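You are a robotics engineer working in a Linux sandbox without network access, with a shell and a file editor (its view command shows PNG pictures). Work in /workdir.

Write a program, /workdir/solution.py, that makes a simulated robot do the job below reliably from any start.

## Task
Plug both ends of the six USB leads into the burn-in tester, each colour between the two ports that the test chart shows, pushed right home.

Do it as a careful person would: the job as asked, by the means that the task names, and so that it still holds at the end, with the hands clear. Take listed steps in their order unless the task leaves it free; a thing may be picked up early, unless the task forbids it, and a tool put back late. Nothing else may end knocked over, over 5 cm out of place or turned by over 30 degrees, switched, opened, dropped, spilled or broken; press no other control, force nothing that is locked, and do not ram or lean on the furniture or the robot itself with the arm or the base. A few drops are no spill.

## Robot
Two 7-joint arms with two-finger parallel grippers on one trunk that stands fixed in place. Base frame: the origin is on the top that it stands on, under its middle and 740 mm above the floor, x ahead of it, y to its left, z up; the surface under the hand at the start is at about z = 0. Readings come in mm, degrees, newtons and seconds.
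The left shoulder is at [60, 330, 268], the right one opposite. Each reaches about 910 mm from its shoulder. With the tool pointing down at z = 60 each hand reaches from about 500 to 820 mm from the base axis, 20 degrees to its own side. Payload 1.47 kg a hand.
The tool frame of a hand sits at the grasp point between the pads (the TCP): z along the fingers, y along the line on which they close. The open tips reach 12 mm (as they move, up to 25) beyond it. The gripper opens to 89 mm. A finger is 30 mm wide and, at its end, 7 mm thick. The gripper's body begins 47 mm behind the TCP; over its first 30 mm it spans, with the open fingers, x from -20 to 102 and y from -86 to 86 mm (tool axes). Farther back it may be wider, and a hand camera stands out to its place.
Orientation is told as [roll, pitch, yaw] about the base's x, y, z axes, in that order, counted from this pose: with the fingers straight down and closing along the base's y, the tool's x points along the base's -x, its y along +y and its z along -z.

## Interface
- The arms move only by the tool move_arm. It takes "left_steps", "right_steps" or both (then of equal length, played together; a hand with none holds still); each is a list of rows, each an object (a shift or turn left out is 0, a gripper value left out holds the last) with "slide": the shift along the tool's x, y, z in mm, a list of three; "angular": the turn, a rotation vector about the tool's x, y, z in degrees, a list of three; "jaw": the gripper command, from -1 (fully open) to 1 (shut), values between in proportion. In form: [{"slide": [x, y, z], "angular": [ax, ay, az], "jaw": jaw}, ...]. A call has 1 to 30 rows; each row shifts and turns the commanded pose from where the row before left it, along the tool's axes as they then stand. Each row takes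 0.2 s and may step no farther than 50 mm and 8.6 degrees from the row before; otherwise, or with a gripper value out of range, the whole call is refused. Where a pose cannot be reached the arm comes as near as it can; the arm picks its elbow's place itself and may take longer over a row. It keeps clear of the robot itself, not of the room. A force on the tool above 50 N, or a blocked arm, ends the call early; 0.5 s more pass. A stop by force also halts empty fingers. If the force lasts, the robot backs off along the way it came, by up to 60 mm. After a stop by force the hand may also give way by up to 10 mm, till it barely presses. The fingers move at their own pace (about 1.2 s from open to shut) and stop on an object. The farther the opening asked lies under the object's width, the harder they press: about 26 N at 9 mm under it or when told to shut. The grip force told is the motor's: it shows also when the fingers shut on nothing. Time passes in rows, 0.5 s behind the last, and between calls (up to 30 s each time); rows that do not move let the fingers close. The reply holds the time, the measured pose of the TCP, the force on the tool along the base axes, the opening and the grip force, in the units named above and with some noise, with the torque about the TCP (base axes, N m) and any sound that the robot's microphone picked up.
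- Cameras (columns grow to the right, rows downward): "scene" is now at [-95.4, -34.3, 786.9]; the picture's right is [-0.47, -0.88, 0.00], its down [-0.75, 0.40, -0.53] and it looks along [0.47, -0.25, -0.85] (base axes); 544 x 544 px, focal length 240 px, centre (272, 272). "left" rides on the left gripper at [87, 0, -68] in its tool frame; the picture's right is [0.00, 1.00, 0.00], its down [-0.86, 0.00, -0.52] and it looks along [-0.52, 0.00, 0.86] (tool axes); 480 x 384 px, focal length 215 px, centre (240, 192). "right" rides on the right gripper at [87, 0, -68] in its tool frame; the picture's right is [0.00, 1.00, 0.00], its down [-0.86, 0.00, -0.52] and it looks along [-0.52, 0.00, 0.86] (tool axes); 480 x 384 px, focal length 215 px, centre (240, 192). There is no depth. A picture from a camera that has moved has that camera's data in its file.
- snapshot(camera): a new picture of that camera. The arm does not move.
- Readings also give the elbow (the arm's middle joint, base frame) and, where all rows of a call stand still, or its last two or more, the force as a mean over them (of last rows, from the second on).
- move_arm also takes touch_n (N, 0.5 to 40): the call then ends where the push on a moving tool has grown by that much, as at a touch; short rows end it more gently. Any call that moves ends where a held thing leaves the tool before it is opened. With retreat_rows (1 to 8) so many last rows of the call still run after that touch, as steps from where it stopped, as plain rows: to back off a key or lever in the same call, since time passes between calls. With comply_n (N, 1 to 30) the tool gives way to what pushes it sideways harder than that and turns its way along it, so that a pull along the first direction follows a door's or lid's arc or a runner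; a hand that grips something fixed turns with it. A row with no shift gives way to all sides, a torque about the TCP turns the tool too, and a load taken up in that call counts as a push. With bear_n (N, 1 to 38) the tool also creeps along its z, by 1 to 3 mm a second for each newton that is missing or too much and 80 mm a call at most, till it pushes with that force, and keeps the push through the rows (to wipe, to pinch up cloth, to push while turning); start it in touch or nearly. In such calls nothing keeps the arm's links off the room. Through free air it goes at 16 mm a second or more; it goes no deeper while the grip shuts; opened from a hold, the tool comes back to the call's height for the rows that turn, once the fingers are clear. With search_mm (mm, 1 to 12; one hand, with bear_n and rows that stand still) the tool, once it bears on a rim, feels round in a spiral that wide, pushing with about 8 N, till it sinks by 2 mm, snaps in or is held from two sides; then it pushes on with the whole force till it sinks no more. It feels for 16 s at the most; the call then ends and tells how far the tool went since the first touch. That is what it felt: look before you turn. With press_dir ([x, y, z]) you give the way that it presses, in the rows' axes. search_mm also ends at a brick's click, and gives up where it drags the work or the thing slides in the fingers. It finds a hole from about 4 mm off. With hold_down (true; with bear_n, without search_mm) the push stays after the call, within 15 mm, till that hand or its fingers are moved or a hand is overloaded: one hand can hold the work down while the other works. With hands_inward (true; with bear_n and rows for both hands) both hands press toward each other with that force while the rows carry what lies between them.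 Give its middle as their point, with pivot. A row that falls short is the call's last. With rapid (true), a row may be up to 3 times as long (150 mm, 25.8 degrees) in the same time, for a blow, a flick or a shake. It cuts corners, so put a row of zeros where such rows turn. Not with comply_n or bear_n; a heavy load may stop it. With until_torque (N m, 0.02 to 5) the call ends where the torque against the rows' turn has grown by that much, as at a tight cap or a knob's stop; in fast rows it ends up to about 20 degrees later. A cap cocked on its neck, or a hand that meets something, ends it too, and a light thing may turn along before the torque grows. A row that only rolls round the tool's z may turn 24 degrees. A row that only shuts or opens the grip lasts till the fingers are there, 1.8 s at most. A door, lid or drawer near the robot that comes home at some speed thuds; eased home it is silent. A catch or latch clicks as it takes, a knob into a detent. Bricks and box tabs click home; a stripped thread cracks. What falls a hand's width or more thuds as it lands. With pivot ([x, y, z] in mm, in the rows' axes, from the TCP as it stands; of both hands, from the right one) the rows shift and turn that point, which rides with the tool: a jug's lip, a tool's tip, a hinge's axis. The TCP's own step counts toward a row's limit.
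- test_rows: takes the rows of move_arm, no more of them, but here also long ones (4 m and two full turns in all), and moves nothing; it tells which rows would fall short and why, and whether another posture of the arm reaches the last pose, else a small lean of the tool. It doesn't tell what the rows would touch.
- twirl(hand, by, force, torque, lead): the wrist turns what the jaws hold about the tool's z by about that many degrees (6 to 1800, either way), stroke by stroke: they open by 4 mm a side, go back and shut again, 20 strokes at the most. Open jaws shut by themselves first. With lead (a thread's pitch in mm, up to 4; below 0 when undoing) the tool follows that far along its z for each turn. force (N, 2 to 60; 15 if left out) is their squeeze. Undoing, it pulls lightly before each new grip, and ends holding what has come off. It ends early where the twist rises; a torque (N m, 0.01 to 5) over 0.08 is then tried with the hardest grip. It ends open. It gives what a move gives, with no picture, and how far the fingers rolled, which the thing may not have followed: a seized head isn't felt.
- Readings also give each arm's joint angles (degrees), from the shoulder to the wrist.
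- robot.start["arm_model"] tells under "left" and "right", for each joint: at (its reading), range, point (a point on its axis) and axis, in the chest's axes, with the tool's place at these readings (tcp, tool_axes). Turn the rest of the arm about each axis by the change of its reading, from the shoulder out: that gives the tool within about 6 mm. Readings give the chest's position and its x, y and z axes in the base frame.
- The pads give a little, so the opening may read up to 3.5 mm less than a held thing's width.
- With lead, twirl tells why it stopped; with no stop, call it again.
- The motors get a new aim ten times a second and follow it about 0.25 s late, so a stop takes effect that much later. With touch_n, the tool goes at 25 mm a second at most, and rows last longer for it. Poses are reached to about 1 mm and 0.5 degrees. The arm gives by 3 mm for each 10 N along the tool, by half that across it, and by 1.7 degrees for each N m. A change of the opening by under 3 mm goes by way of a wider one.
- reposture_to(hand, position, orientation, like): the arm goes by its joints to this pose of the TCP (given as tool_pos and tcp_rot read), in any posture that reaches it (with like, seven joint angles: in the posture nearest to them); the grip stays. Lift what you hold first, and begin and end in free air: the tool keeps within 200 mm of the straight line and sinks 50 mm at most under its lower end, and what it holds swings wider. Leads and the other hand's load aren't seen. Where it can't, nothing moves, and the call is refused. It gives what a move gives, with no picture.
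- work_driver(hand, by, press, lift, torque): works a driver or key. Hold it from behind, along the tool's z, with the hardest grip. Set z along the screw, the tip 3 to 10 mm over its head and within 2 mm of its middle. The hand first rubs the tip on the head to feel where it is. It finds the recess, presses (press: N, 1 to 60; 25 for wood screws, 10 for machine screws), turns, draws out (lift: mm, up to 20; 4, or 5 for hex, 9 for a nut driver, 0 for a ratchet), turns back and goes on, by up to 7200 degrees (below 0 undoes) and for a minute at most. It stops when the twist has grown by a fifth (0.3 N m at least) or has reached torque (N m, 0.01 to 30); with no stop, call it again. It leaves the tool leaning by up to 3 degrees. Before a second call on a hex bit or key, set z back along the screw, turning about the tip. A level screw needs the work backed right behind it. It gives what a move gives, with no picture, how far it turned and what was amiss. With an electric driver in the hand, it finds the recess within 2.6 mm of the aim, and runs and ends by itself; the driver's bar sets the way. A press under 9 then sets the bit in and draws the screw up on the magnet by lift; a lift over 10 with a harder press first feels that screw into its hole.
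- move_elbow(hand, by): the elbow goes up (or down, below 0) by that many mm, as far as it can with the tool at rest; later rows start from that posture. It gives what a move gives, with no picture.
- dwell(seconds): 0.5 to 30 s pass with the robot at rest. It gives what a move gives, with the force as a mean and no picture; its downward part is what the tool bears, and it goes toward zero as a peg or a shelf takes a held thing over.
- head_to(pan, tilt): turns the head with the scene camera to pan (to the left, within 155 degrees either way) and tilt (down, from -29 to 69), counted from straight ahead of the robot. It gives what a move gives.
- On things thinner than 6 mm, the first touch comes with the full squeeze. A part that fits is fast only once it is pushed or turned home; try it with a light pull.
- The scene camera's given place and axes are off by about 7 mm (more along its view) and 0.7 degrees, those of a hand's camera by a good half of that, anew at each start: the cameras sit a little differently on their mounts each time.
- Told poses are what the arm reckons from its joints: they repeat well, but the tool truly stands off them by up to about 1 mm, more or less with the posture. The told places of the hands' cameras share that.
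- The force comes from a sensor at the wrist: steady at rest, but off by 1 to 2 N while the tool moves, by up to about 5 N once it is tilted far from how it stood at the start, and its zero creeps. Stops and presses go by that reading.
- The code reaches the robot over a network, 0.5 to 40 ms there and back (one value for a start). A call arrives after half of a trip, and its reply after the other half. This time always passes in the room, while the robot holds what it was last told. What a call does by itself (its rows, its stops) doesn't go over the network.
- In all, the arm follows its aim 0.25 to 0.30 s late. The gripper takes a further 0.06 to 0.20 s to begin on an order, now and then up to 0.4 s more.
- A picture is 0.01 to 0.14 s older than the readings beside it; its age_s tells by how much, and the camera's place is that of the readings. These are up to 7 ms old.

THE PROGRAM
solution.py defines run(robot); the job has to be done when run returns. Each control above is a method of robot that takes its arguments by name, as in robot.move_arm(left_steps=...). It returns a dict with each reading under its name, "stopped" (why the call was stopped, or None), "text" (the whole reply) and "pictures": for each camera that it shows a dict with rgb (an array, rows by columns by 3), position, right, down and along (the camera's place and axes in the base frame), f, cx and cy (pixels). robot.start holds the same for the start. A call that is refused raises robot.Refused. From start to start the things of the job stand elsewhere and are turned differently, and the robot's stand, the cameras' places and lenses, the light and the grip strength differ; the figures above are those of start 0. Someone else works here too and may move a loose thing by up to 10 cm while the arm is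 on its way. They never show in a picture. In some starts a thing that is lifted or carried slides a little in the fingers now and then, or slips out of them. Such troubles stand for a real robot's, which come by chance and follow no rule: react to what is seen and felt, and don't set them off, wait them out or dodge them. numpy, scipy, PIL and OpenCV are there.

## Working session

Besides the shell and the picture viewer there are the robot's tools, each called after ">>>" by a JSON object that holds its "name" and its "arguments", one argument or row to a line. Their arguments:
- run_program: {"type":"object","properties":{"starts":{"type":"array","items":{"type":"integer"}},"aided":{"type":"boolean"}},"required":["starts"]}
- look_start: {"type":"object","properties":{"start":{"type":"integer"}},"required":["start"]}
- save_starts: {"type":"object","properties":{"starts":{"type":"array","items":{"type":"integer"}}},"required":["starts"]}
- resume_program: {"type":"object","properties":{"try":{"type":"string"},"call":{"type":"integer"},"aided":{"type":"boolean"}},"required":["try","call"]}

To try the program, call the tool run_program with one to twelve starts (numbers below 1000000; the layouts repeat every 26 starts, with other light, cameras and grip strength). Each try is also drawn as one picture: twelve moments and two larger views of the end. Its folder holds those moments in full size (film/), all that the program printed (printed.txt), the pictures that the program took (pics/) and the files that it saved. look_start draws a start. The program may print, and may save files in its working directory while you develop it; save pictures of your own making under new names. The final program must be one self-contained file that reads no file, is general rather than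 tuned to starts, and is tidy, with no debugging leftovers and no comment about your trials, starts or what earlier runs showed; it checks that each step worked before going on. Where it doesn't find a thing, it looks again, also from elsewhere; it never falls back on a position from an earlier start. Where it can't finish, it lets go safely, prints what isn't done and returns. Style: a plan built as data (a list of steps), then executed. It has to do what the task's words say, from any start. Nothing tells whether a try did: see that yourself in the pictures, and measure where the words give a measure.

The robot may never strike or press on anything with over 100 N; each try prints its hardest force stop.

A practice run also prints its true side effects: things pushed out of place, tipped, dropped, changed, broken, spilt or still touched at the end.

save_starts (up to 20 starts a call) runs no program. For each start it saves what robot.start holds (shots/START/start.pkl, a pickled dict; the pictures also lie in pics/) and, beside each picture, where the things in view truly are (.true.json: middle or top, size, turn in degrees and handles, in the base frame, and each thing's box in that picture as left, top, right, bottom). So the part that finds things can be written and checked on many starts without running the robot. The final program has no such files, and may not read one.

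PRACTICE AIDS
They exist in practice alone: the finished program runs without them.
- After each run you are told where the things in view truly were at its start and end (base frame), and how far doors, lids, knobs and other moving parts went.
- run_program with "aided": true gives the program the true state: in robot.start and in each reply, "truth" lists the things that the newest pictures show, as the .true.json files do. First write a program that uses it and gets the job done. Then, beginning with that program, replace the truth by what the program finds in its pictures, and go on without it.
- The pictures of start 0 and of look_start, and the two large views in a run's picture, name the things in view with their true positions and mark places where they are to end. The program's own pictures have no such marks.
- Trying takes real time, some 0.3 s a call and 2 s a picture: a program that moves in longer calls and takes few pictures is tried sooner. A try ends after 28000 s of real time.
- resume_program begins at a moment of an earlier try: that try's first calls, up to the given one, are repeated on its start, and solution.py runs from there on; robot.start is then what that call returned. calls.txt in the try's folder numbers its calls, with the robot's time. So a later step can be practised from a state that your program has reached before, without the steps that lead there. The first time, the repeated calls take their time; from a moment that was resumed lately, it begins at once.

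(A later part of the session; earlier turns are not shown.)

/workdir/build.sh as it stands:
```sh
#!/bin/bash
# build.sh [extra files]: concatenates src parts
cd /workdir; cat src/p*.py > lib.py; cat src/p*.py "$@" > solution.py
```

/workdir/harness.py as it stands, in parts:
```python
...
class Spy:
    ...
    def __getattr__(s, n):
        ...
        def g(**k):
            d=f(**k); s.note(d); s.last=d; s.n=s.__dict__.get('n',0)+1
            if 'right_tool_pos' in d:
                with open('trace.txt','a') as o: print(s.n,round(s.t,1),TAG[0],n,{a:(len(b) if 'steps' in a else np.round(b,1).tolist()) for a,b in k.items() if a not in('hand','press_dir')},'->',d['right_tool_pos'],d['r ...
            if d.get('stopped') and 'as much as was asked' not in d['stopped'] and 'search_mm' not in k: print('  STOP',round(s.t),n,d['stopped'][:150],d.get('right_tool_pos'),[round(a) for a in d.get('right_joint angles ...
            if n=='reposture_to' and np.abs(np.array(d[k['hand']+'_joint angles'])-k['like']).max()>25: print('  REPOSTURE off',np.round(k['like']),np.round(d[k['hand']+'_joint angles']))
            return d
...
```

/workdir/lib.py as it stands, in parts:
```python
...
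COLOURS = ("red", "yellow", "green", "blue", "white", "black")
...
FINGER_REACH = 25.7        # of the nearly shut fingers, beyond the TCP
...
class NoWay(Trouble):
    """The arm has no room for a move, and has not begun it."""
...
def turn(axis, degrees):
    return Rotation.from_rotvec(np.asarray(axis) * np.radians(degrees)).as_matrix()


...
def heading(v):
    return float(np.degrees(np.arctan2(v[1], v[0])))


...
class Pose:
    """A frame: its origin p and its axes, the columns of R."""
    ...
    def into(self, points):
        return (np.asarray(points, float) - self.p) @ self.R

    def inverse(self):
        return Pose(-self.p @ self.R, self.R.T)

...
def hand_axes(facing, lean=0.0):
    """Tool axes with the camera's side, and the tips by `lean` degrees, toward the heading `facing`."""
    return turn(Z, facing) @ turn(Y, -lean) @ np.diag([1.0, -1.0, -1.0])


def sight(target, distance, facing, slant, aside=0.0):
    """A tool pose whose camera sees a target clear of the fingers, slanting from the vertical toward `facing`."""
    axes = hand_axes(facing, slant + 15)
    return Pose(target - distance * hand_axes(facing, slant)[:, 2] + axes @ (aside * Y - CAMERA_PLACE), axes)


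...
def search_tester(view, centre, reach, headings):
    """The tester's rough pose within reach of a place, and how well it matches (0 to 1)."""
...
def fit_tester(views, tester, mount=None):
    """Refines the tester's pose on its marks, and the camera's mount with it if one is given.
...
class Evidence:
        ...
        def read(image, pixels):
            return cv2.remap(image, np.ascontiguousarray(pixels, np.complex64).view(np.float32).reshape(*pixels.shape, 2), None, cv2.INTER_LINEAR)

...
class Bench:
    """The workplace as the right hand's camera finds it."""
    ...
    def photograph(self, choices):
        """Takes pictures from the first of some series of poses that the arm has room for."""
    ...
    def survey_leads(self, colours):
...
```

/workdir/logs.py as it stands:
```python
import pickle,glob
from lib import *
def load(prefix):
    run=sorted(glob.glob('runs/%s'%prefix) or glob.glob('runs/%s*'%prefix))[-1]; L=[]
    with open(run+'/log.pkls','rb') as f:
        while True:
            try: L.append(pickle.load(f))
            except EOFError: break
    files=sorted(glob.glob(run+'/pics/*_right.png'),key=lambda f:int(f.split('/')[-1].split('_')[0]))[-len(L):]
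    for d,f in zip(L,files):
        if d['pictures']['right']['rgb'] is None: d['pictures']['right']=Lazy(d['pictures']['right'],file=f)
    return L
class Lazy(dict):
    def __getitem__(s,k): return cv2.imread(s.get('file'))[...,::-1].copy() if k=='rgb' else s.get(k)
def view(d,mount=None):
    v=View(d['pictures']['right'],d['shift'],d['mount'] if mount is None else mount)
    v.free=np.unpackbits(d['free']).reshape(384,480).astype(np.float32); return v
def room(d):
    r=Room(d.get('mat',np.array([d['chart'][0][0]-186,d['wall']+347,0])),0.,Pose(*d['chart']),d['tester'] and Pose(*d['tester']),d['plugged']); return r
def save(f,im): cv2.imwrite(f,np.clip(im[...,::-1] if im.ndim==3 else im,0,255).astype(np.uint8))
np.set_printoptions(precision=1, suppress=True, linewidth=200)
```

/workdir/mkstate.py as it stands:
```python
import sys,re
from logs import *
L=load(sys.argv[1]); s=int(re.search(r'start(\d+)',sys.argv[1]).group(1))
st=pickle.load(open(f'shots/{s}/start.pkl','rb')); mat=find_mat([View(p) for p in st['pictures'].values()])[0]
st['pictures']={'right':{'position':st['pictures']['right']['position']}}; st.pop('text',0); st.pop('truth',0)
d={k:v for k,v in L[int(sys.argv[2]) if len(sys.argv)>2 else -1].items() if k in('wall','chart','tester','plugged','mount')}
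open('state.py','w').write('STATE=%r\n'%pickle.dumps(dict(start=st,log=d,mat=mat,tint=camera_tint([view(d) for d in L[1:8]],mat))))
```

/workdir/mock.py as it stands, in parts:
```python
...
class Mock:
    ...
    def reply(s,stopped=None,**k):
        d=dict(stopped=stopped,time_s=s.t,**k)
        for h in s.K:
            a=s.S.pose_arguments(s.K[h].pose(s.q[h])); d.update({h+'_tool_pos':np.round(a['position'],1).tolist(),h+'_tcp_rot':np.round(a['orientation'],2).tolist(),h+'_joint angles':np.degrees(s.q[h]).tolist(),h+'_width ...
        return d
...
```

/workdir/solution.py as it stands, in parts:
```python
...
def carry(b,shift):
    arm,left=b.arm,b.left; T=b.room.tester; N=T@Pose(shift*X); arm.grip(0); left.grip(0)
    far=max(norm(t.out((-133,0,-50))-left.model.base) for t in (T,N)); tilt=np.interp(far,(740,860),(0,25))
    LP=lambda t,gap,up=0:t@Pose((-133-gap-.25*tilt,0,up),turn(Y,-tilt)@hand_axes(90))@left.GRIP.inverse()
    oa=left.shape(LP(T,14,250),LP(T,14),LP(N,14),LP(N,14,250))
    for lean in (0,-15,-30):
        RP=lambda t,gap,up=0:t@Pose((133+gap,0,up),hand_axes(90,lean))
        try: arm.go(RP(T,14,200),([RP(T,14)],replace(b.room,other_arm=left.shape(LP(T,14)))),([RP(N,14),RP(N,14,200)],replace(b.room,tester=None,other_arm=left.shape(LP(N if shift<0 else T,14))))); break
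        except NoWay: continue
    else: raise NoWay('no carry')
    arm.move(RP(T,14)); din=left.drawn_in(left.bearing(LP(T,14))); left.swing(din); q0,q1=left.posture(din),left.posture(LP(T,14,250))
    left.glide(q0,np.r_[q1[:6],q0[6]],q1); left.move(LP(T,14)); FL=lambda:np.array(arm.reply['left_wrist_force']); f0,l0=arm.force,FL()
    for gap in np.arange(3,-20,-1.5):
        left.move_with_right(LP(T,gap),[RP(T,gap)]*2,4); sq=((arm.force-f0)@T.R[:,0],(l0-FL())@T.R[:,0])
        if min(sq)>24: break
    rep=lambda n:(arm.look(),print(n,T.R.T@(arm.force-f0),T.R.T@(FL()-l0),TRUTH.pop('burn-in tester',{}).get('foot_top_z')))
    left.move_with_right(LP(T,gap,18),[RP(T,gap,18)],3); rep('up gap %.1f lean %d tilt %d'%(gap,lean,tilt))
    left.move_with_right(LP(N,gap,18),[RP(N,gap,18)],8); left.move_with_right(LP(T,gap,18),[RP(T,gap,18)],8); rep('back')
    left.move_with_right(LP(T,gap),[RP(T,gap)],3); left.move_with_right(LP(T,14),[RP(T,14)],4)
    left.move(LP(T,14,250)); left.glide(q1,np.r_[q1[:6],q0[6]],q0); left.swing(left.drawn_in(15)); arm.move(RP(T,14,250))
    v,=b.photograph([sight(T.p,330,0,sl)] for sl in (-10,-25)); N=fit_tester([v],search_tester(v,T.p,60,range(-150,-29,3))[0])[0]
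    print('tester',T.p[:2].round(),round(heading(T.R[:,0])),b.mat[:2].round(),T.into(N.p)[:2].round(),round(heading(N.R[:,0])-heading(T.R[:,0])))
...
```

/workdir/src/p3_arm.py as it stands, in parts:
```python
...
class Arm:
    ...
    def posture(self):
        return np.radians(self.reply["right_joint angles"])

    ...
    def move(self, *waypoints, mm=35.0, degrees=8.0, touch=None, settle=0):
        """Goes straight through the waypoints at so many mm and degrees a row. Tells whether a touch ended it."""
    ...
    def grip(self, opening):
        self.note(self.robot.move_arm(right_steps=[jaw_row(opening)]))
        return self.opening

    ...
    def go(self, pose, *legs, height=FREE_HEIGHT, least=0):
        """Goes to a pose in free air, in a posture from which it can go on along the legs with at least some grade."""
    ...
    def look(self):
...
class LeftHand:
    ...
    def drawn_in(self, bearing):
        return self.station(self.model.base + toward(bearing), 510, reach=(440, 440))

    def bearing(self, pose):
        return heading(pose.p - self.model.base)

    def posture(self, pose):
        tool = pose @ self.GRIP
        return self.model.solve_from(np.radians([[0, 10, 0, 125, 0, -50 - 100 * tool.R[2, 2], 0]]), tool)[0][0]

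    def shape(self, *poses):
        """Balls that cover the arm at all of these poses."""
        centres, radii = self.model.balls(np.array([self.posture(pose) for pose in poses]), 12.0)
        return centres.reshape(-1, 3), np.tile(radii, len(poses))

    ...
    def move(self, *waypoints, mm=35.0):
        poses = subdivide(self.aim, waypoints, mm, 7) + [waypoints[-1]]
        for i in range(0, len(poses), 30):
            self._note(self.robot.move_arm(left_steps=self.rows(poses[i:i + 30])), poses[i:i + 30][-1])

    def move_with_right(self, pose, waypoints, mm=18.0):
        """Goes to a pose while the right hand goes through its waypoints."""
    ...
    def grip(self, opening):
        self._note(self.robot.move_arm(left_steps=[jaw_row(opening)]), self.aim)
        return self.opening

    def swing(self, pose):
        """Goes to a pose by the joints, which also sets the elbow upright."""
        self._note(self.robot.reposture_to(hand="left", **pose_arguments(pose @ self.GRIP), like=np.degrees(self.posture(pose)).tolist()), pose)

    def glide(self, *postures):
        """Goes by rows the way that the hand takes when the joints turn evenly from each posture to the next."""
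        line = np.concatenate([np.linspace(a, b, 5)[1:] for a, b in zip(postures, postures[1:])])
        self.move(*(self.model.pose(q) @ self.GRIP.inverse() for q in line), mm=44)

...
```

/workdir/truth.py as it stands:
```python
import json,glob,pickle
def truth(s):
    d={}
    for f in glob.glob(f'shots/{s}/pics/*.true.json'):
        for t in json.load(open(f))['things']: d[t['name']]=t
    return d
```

View /workdir/start0/pics/000_scene.png

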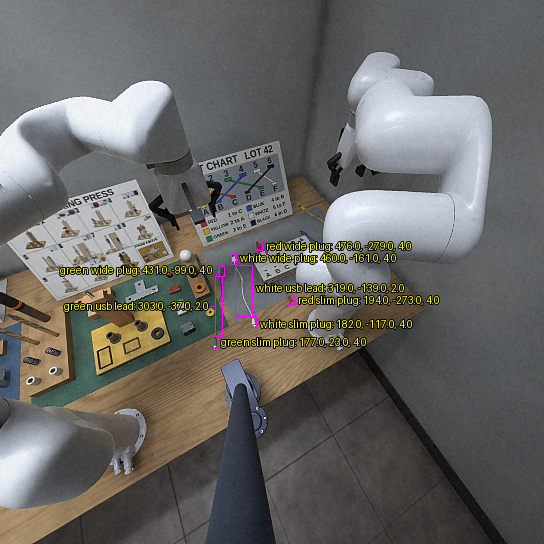

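```bash
cd /workdir && export OMP_NUM_THREADS=1 OPENBLAS_NUM_THREADS=1 && python t_leads.py 013_ && python layouts.py
```

```text
runs/013_start0 4.8 1/0 1/0 1/-1 2/-1 1/0 0/0 0/0 1/-2 3/0 2/-3 1/-1 0/-3
runs/013_start1 4.5 1/0 1/-8 0/-2 2/1 2/0 1/0 1/-6 0/-1 1/-1 2/-1 271/-175 269/160
runs/013_start10 4.5 2/-2 1/-1 1/3 1/-1 2/-4 1/-6 1/0 1/0 1/0 1/-3 1/-6 3/2
runs/013_start11 6.2 1/-1 1/-1 0/0 0/-4 1/-1 1/-2 1/2 2/-3 4/-2 0/0 4/-13 ?
runs/013_start2 7.3 0/-1 2/-3 1/-1 2/-2 1/2 0/-1 1/-1 1/-1 1/0 1/-3 2/-6 2/2
runs/013_start3 5.8 1/-3 1/-4 1/-2 3/0 1/2 3/0 1/-3 1/1 2/-5 0/-2 4/-11 19/-2
runs/013_start4 6.0 1/1 0/1 2/-3 1/1 1/1 1/1 1/0 1/-1 2/-2 2/-3 5/-14 8/2
runs/013_start5 5.1 1/-2 0/-1 1/-4 1/0 1/-2 0/-2 2/-2 2/-2 1/-2 2/0 4/-10 1/-3
runs/013_start7 5.7 1/-2 1/-2 2/-4 2/0 2/-1 1/-2 1/-2 0/-2 1/0 3/0 270/-174 269/163
runs/013_start8 5.8 1/1 1/0 1/-2 1/1 1/-1 0/-4 0/0 0/-1 0/2 2/-2 3/-11 2/-5
runs/013_start9 6.0 0/0 1/0 1/-2 2/-3 1/0 3/-2 1/0 1/-1 0/-3 0/1 1/-6 1/1
```

View /workdir/tmp/a.png

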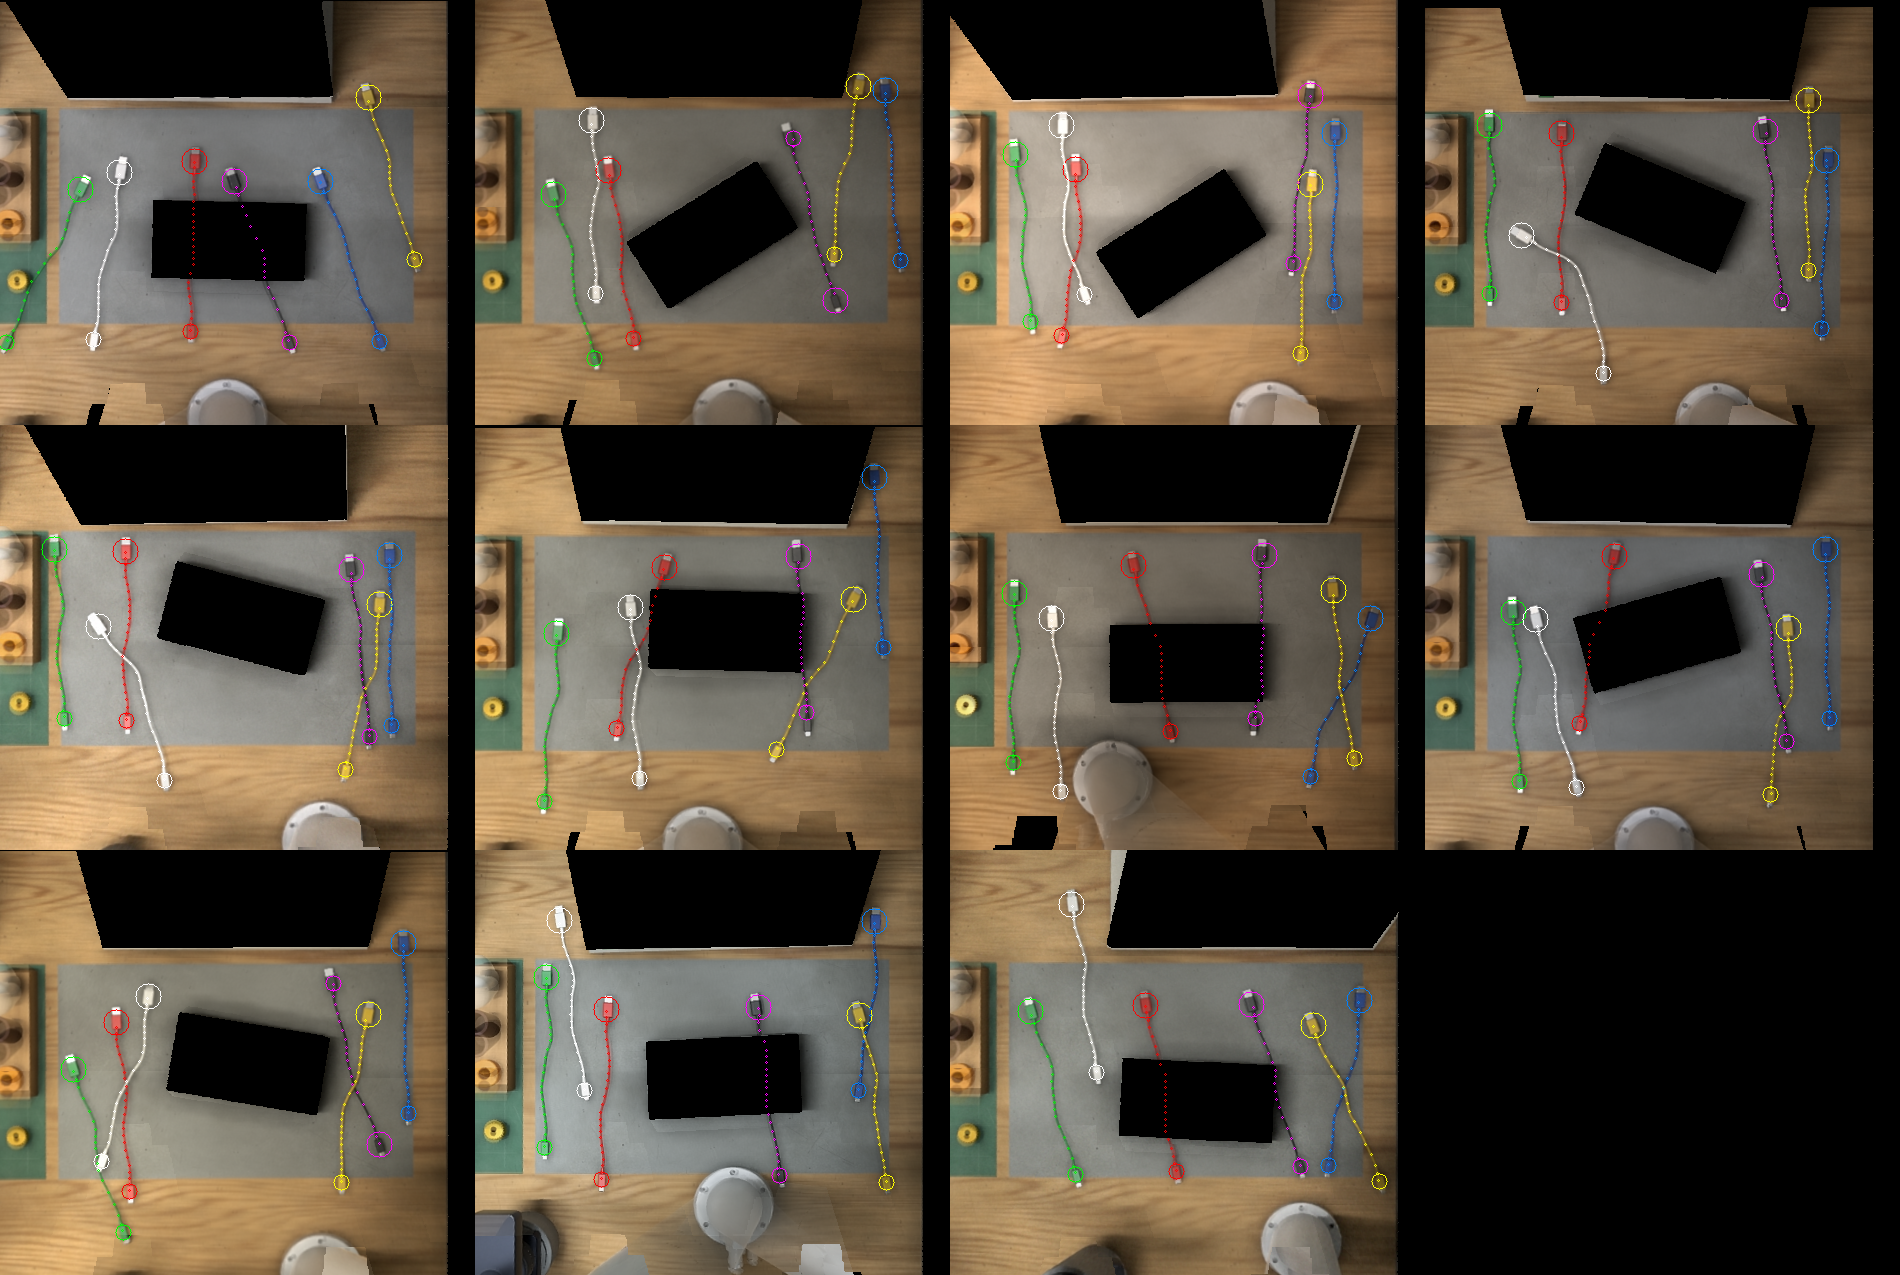

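View /workdir/tmp/b.png

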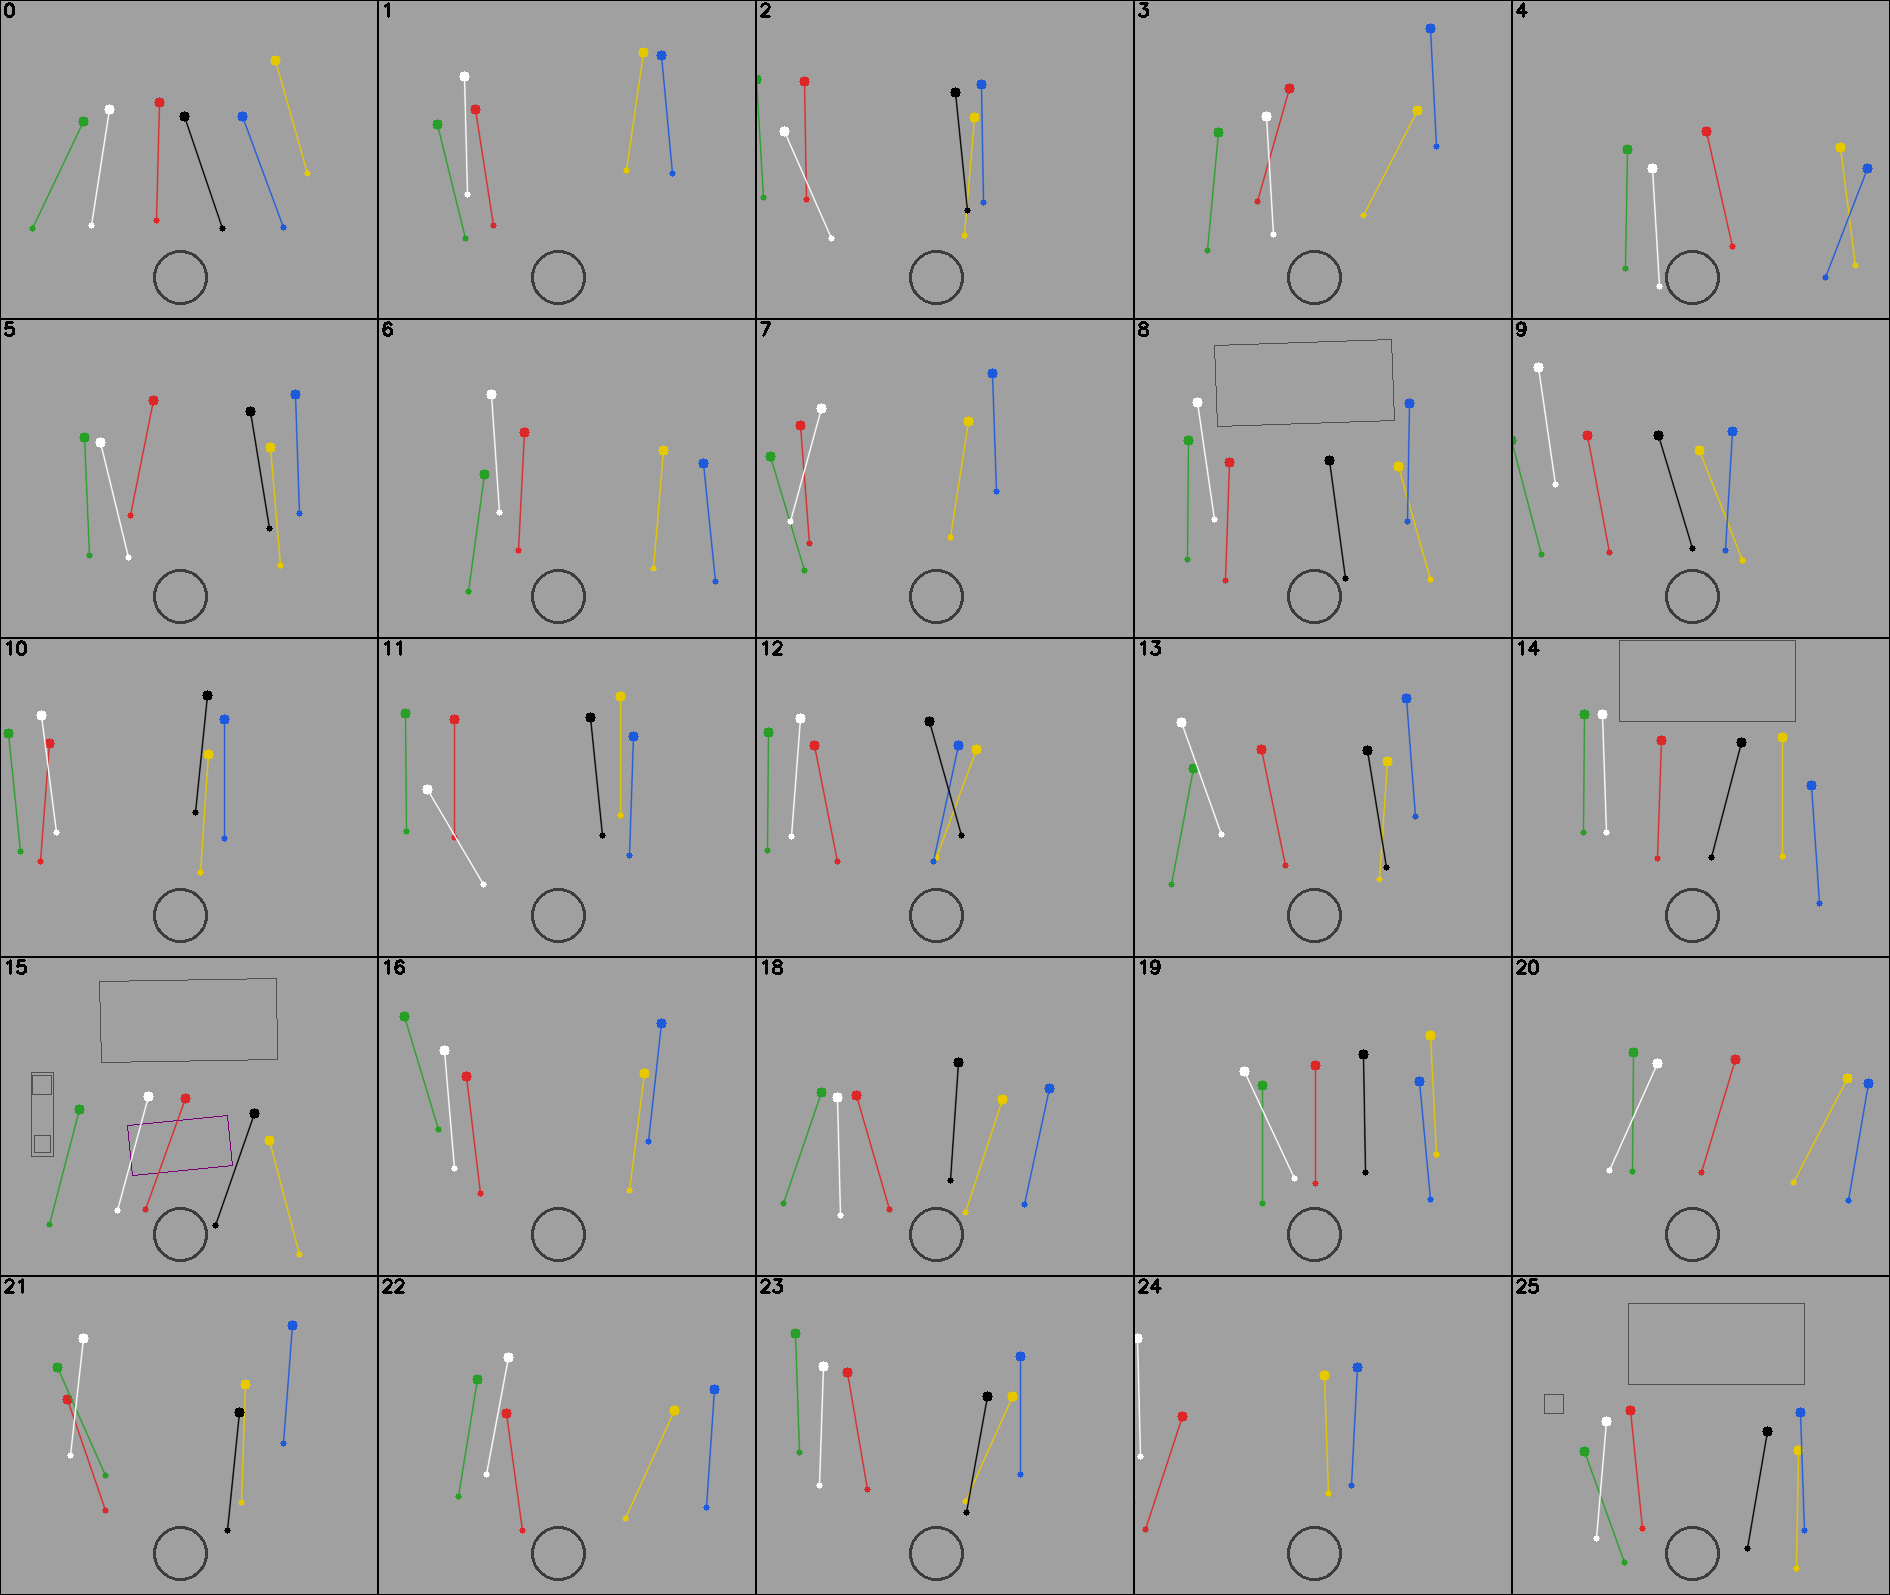

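```bash
cd /workdir && export OMP_NUM_THREADS=1 OPENBLAS_NUM_THREADS=1 && cat > exp.py <<'EOF'
def carry(b,shift):
    arm,left=b.arm,b.left; T=b.room.tester; N=T@Pose(shift*X); arm.grip(0); left.grip(0)
    for tilt,lean in product((15,30,45),(0,-15,-30)):
        LP=lambda t,gap,up=0:t@Pose((-120-gap,0,up-24),turn(Y,-tilt)@hand_axes(90))@Pose((0,-7,-FINGER_REACH))@left.GRIP.inverse()
        RP=lambda t,gap,up=0:t@Pose((120+gap,0,up-24+.1*-lean),hand_axes(90,lean))@Pose((0,7,-FINGER_REACH))
        qs=np.array([left.posture(LP(t,gap,up)) for t in (T,N) for gap,up in ((-8,0),(18,200))])
        if np.degrees(qs[:,3]).max()>145: continue
        try: arm.go(RP(T,18,200),([RP(T,18)],replace(b.room,other_arm=left.shape(LP(T,18),LP(T,18,200)))),([RP(N,18)],replace(b.room,tester=None)),([RP(N,18,200)],replace(b.room,tester=N,other_arm=left.shape(LP(N,18),LP(N,18,200))))); break
        except NoWay: continue
    else: raise NoWay('no carry')
    arm.move(RP(T,18)); din=left.drawn_in(left.bearing(LP(T,18))); left.swing(din); q0,q1=left.posture(din),left.posture(LP(T,18,200))
    left.glide(q0,np.r_[q1[:6],q0[6]],q1); left.move(LP(T,18)); FL=lambda:np.array(arm.reply['left_wrist_force']); f0,l0=arm.force,FL(); first=None
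    for gap in np.arange(7,-12,-1.5):
        left.move_with_right(LP(T,gap),[RP(T,gap)]*2,4); sq=((arm.force-f0)@T.R[:,0],(l0-FL())@T.R[:,0])
        if first is None and min(sq)>3: first=gap
        if min(sq)>26: break
    rep=lambda n:(arm.look(),print(n,(T.R.T@(arm.force-f0)).round(),(T.R.T@(FL()-l0)).round()))
    left.move_with_right(LP(T,gap,18),[RP(T,gap,18)],3); rep('up gap %.1f %.1f lean %d tilt %d'%(first or 0,gap,lean,tilt))
    left.move_with_right(LP(N,gap,18),[RP(N,gap,18)],8); rep('out'); left.move_with_right(LP(T,gap,18),[RP(T,gap,18)],8); rep('back')
    left.move_with_right(LP(T,gap),[RP(T,gap)],3); left.move_with_right(LP(T,18),[RP(T,18)],4)
    left.move(LP(T,18,200)); left.glide(q1,np.r_[q1[:6],q0[6]],q0); left.swing(left.drawn_in(15)); arm.move(RP(T,18,200))
    v,=b.photograph([sight(T.p,330,0,sl)] for sl in (-10,-25)); N=fit_tester([v],search_tester(v,T.p,60,range(-150,-29,3))[0])[0]
    print('tester',T.p[:2].round(),round(heading(T.R[:,0])),b.mat[:2].round(),T.into(N.p)[:2].round(),round(heading(N.R[:,0])-heading(T.R[:,0])))
def run(robot):
    robot=Spy(robot); b=Bench(robot)
    for f in (b.left.get_ready,b.find_tester,b.calibrate,b.read_chart):
        TAG[0]=f.__name__; f()
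    TAG[0]='over'; leads=b.survey_leads(COLOURS); T=b.room.tester; TAG[0]='carry'
    for shift in (120,90,60,-100):
        try: carry(b,shift); print('shift',shift); break
        except NoWay: continue
EOF
./build.sh harness.py exp.py && python t_mock.py 0 3 4 5 8 9 1 2
```

```text
START 0 cpu 2 t 110 rep 2 gap 93
up gap 0.0 -11.0 lean 0 tilt 15 [0. 0. 0.] [0. 0. 0.]
out [0. 0. 0.] [0. 0. 0.]
back [0. 0. 0.] [0. 0. 0.]
tester [ 344. -332.] -91 [ 382. -347.] [0. 0.] 0
shift 120

START 3 cpu 2 t 139 rep 12 gap 99
up gap 0.0 -11.0 lean 0 tilt 15 [0. 0. 0.] [0. 0. 0.]
out [0. 0. 0.] [0. 0. 0.]
back [0. 0. 0.] [0. 0. 0.]
tester [ 402. -368.] -91 [ 384. -348.] [0. 0.] 0
shift 120

START 4 cpu 4 t 132 rep 21 gap -18
  ARMS TOUCH -4 (np.int64(25), np.int64(4)) carry
  ARMS TOUCH -15 (np.int64(25), np.int64(4)) carry
  ARMS TOUCH -18 (np.int64(32), np.int64(3)) carry
up gap 0.0 -11.0 lean 0 tilt 15 [0. 0. 0.] [0. 0. 0.]
CRASH carry .Trouble: the left arm fell short of its way (out of reach)


START 5 cpu 2 t 137 rep 12 gap 99
up gap 0.0 -11.0 lean 0 tilt 15 [0. 0. 0.] [0. 0. 0.]
out [0. 0. 0.] [0. 0. 0.]
back [0. 0. 0.] [0. 0. 0.]
tester [ 396. -334.] -74 [ 386. -343.] [0. 0.] 0
shift 120

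START 8 cpu 4 t 182 rep 32 gap 40
up gap 0.0 -11.0 lean 0 tilt 15 [0. 0. 0.] [0. 0. 0.]
out [0. 0. 0.] [0. 0. 0.]
back [0. 0. 0.] [0. 0. 0.]
tester [ 266. -314.] -87 [ 282. -297.] [0. 0.] 0
shift 120

START 9 cpu 4 t 90 rep 14 gap 99

START 1 cpu 2 t 114 rep 4 gap 34
up gap 0.0 -11.0 lean 0 tilt 15 [0. 0. 0.] [0. 0. 0.]
out [0. 0. 0.] [0. 0. 0.]
back [0. 0. 0.] [0. 0. 0.]
tester [ 352. -297.] -58 [ 387. -299.] [0. 0.] 0
shift 120

START 2 cpu 3 t 129 rep 9 gap 99
up gap 0.0 -11.0 lean 0 tilt 15 [0. 0. 0.] [0. 0. 0.]
out [0. 0. 0.] [0. 0. 0.]
back [0. 0. 0.] [0. 0. 0.]
tester [ 414. -199.] -105 [ 384. -194.] [0. 0.] 0
shift 120
```

```bash
cd /workdir && export OMP_NUM_THREADS=1 OPENBLAS_NUM_THREADS=1 && cat why.py && rm -f /tmp/trace.txt && python t_mock.py 4 >/dev/null; tail -4 /tmp/trace.txt | cut -c1-330; WHY=1 python t_mock.py 9 | tail -12 | cut -c1-250; python - <<'EOF'
import pickle,numpy as np
s=pickle.load(open('/workdir/shots/0/start.pkl','rb'))
print(s['arm_model']['left']['range'], s['arm_model']['right']['range'])
EOF
```

```text
import numpy as np
def terms(S,K,q,room,opening):
    import inspect,textwrap
    if not hasattr(S,'_cl'):
        src=textwrap.dedent(inspect.getsource(S.Kinematics.clearance)).replace('return np.minimum.reduce([d.min(1) for d in found])','return found').replace('def clearance','def _cl'); exec(src,S.__dict__)
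    F=S._cl(K,q,room,opening); names=['room','floor','column','self','pole','polefoot','other']
    M=np.array([d.min(1) for d in F]); return M.min(0),['%s%d'%(names[k],F[k][i].argmin()) for i,k in enumerate(M.argmin(0))]
def why(S,arm,pose,legs):
    K=arm.model; q=K.postures(pose,arm.posture,400); start=pose
    if not len(q): return 'no posture at %s'%pose.p
    g=np.full(len(q),99.); w=['']*len(q)
    for li,(ps,room) in enumerate([([pose],S.replace(arm.room,shy=True)),*legs]):
        for start in S.subdivide(start,ps,30,8):
            q1,miss=K.solve(q,start,2); c,nm=terms(S,K,q1,room,arm.opening); sl=np.degrees(np.minimum(q1-K.limits[0],K.limits[1]-q1))
            for v,n in ((30-15*miss,['miss']*len(q)),(38-np.degrees(np.abs(q1-q).max(1)),['jump']*len(q)),(sl.min(1)-4,['J%d'%(j+1) for j in sl.argmin(1)]),(c,nm)):
                for i in np.flatnonzero((v<g)&(g>-3)): g[i]=v[i]; w[i]='%s leg%d %s q%s'%(n[i],li,start.p.round(),np.degrees(q1[i]).round())
            q=q1
    i=np.argmax(g); return '%.0f %s'%(g[i],w[i])
def hook(S):
    if hasattr(S,'_go'): return
    S._go=S.Arm.go
    def go(arm,pose,*legs,**k):
        try: return S._go(arm,pose,*legs,**k)
        except S.NoWay as e:
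            if ' ' in S.TAG[0]: print('   WHY',S.TAG[0],e,why(S,arm,pose,legs))
            raise
    S.Arm.go=go
83 125.5 carry move_arm {'left_steps': 2, 'right_steps': 2} -> [247.1, -566.1, 53.0] [-0.11, -0.08, -179.64] q [-41, -11, -11, 163, -4, 28, -49] F [0, 0, 0] w 0.0 L [245.6, -324.7, 50.8] [0, 0, 0] 7 [88, 46, -19, 87, 28, 37, 56]   
84 126.4 carry move_arm {'left_steps': 2, 'right_steps': 2} -> [247.1, -564.6, 53.0] [-0.11, -0.08, -179.64] q [-41, -11, -11, 163, -5, 28, -49] F [0, 0, 0] w 0.0 L [245.6, -326.2, 50.8] [0, 0, 0] 7 [88, 46, -19, 87, 28, 37, 56]   
85 128.1 carry move_arm {'left_steps': 6, 'right_steps': 6} -> [247.2, -564.7, 71.0] [-0.11, -0.08, -179.64] q [-42, -15, -11, 162, -5, 33, -48] F [0, 0, 0] w 0.0 L [245.7, -326.3, 68.8] [0, 0, 0] 7 [88, 44, -19, 87, 27, 39, 57]   
87 131.6 carry move_arm {'left_steps': 15, 'right_steps': 15} -> [247.9, -684.7, 70.8] [-0.11, -0.08, -179.64] q [-45, 3, -17, 142, 2, 34, -64] F [0, 0, 0] w 0.0 L [242.1, -431.2, 67.0] [0, 0, 0] 7 [78, 76, -12, 27, 16, 63, 72]   
START 9 cpu 3 t 90 rep 14 gap 99

[[-175.0, 175.0], [-116.0, 118.0], [-175.0, 175.0], [-3.0, 181.0], [-175.0, 175.0], [-95.0, 178.0], [-175.0, 175.0]] [[-175.0, 175.0], [-116.0, 118.0], [-175.0, 175.0], [-3.0, 181.0], [-175.0, 175.0], [-95.0, 178.0], [-175.0, 175.0]]
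```

```bash
cd /workdir && export OMP_NUM_THREADS=1 OPENBLAS_NUM_THREADS=1 && sed -i "s/np.degrees(qs\[:,3\]).max()>145/np.degrees(qs[:,3]).min()<55/; s/TAG\[0\]='carry'/TAG[0]='carry x'/" exp.py && ./build.sh harness.py exp.py && WHY=1 python t_mock.py 4 9 | cut -c1-200 | awk '!s[$0]++' | head -30
```

```text
START 4 cpu 4 t 156 rep 21 gap -32
  ARMS TOUCH -6 (np.int64(25), np.int64(4)) carry x
  ARMS TOUCH -7 (np.int64(25), np.int64(3)) carry x
  ARMS TOUCH -28 (np.int64(25), np.int64(3)) carry x
  ARMS TOUCH -31 (np.int64(25), np.int64(3)) carry x
  ARMS TOUCH -32 (np.int64(32), np.int64(3)) carry x
up gap 0.0 -11.0 lean 0 tilt 30 [0. 0. 0.] [0. 0. 0.]
out [0. 0. 0.] [0. 0. 0.]
back [0. 0. 0.] [0. 0. 0.]
tester [ 246. -449.] -90 [ 286. -451.] [0. 0.] 0
shift 120

START 9 cpu 4 t 147 rep 16 gap 99
   WHY carry x the arm cannot get there -2 J4 leg2 [ 275. -356.   52.] q[-16. -32.  15. 179.  14.  34. -13.]
up gap 0.0 -11.0 lean -15 tilt 15 [0. 0. 0.] [0. 0. 0.]
tester [ 285. -163.] -93 [ 337. -148.] [0. 0.] 0
```

```bash
cd /workdir && export OMP_NUM_THREADS=1 OPENBLAS_NUM_THREADS=1 && python - <<'EOF'
s=open('exp.py').read()
s=s.replace("q0,q1=left.posture(din),left.posture(LP(T,18,200))","mid=Pose(din.p-130*Z,LP(T,18).R); q0,q1=left.posture(din),left.posture(mid)")
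s=s.replace("q1); left.move(LP(T,18));","q1); left.move(LP(T,18,200),LP(T,18));")
s=s.replace("left.move(LP(T,18,200)); left.glide","left.move(LP(T,18,200),mid); left.glide")
open('exp.py','w').write(s)
EOF
./build.sh harness.py exp.py && python t_mock.py 4 9 0 3 8 1 | grep -v '^out\|^back'
```

```text
START 4 cpu 4 t 159 rep 21 gap 10
up gap 0.0 -11.0 lean 0 tilt 30 [0. 0. 0.] [0. 0. 0.]
tester [ 246. -449.] -90 [ 286. -451.] [0. 0.] 0
shift 120

START 9 cpu 3 t 150 rep 16 gap 91
up gap 0.0 -11.0 lean -15 tilt 15 [0. 0. 0.] [0. 0. 0.]
tester [ 285. -163.] -93 [ 337. -148.] [0. 0.] 0
shift 120

START 0 cpu 2 t 113 rep 2 gap 99
up gap 0.0 -11.0 lean 0 tilt 15 [0. 0. 0.] [0. 0. 0.]
tester [ 344. -332.] -91 [ 382. -347.] [0. 0.] 0
shift 120

START 3 cpu 3 t 136 rep 10 gap 99
up gap 0.0 -11.0 lean 0 tilt 30 [0. 0. 0.] [0. 0. 0.]
tester [ 402. -368.] -91 [ 384. -348.] [0. 0.] 0
shift 90

START 8 cpu 4 t 184 rep 32 gap 46
up gap 0.0 -11.0 lean 0 tilt 15 [0. 0. 0.] [0. 0. 0.]
tester [ 266. -314.] -87 [ 282. -297.] [0. 0.] 0
shift 120

START 1 cpu 2 t 116 rep 4 gap 94
up gap 0.0 -11.0 lean 0 tilt 15 [0. 0. 0.] [0. 0. 0.]
tester [ 352. -297.] -58 [ 387. -299.] [0. 0.] 0
shift 120
```

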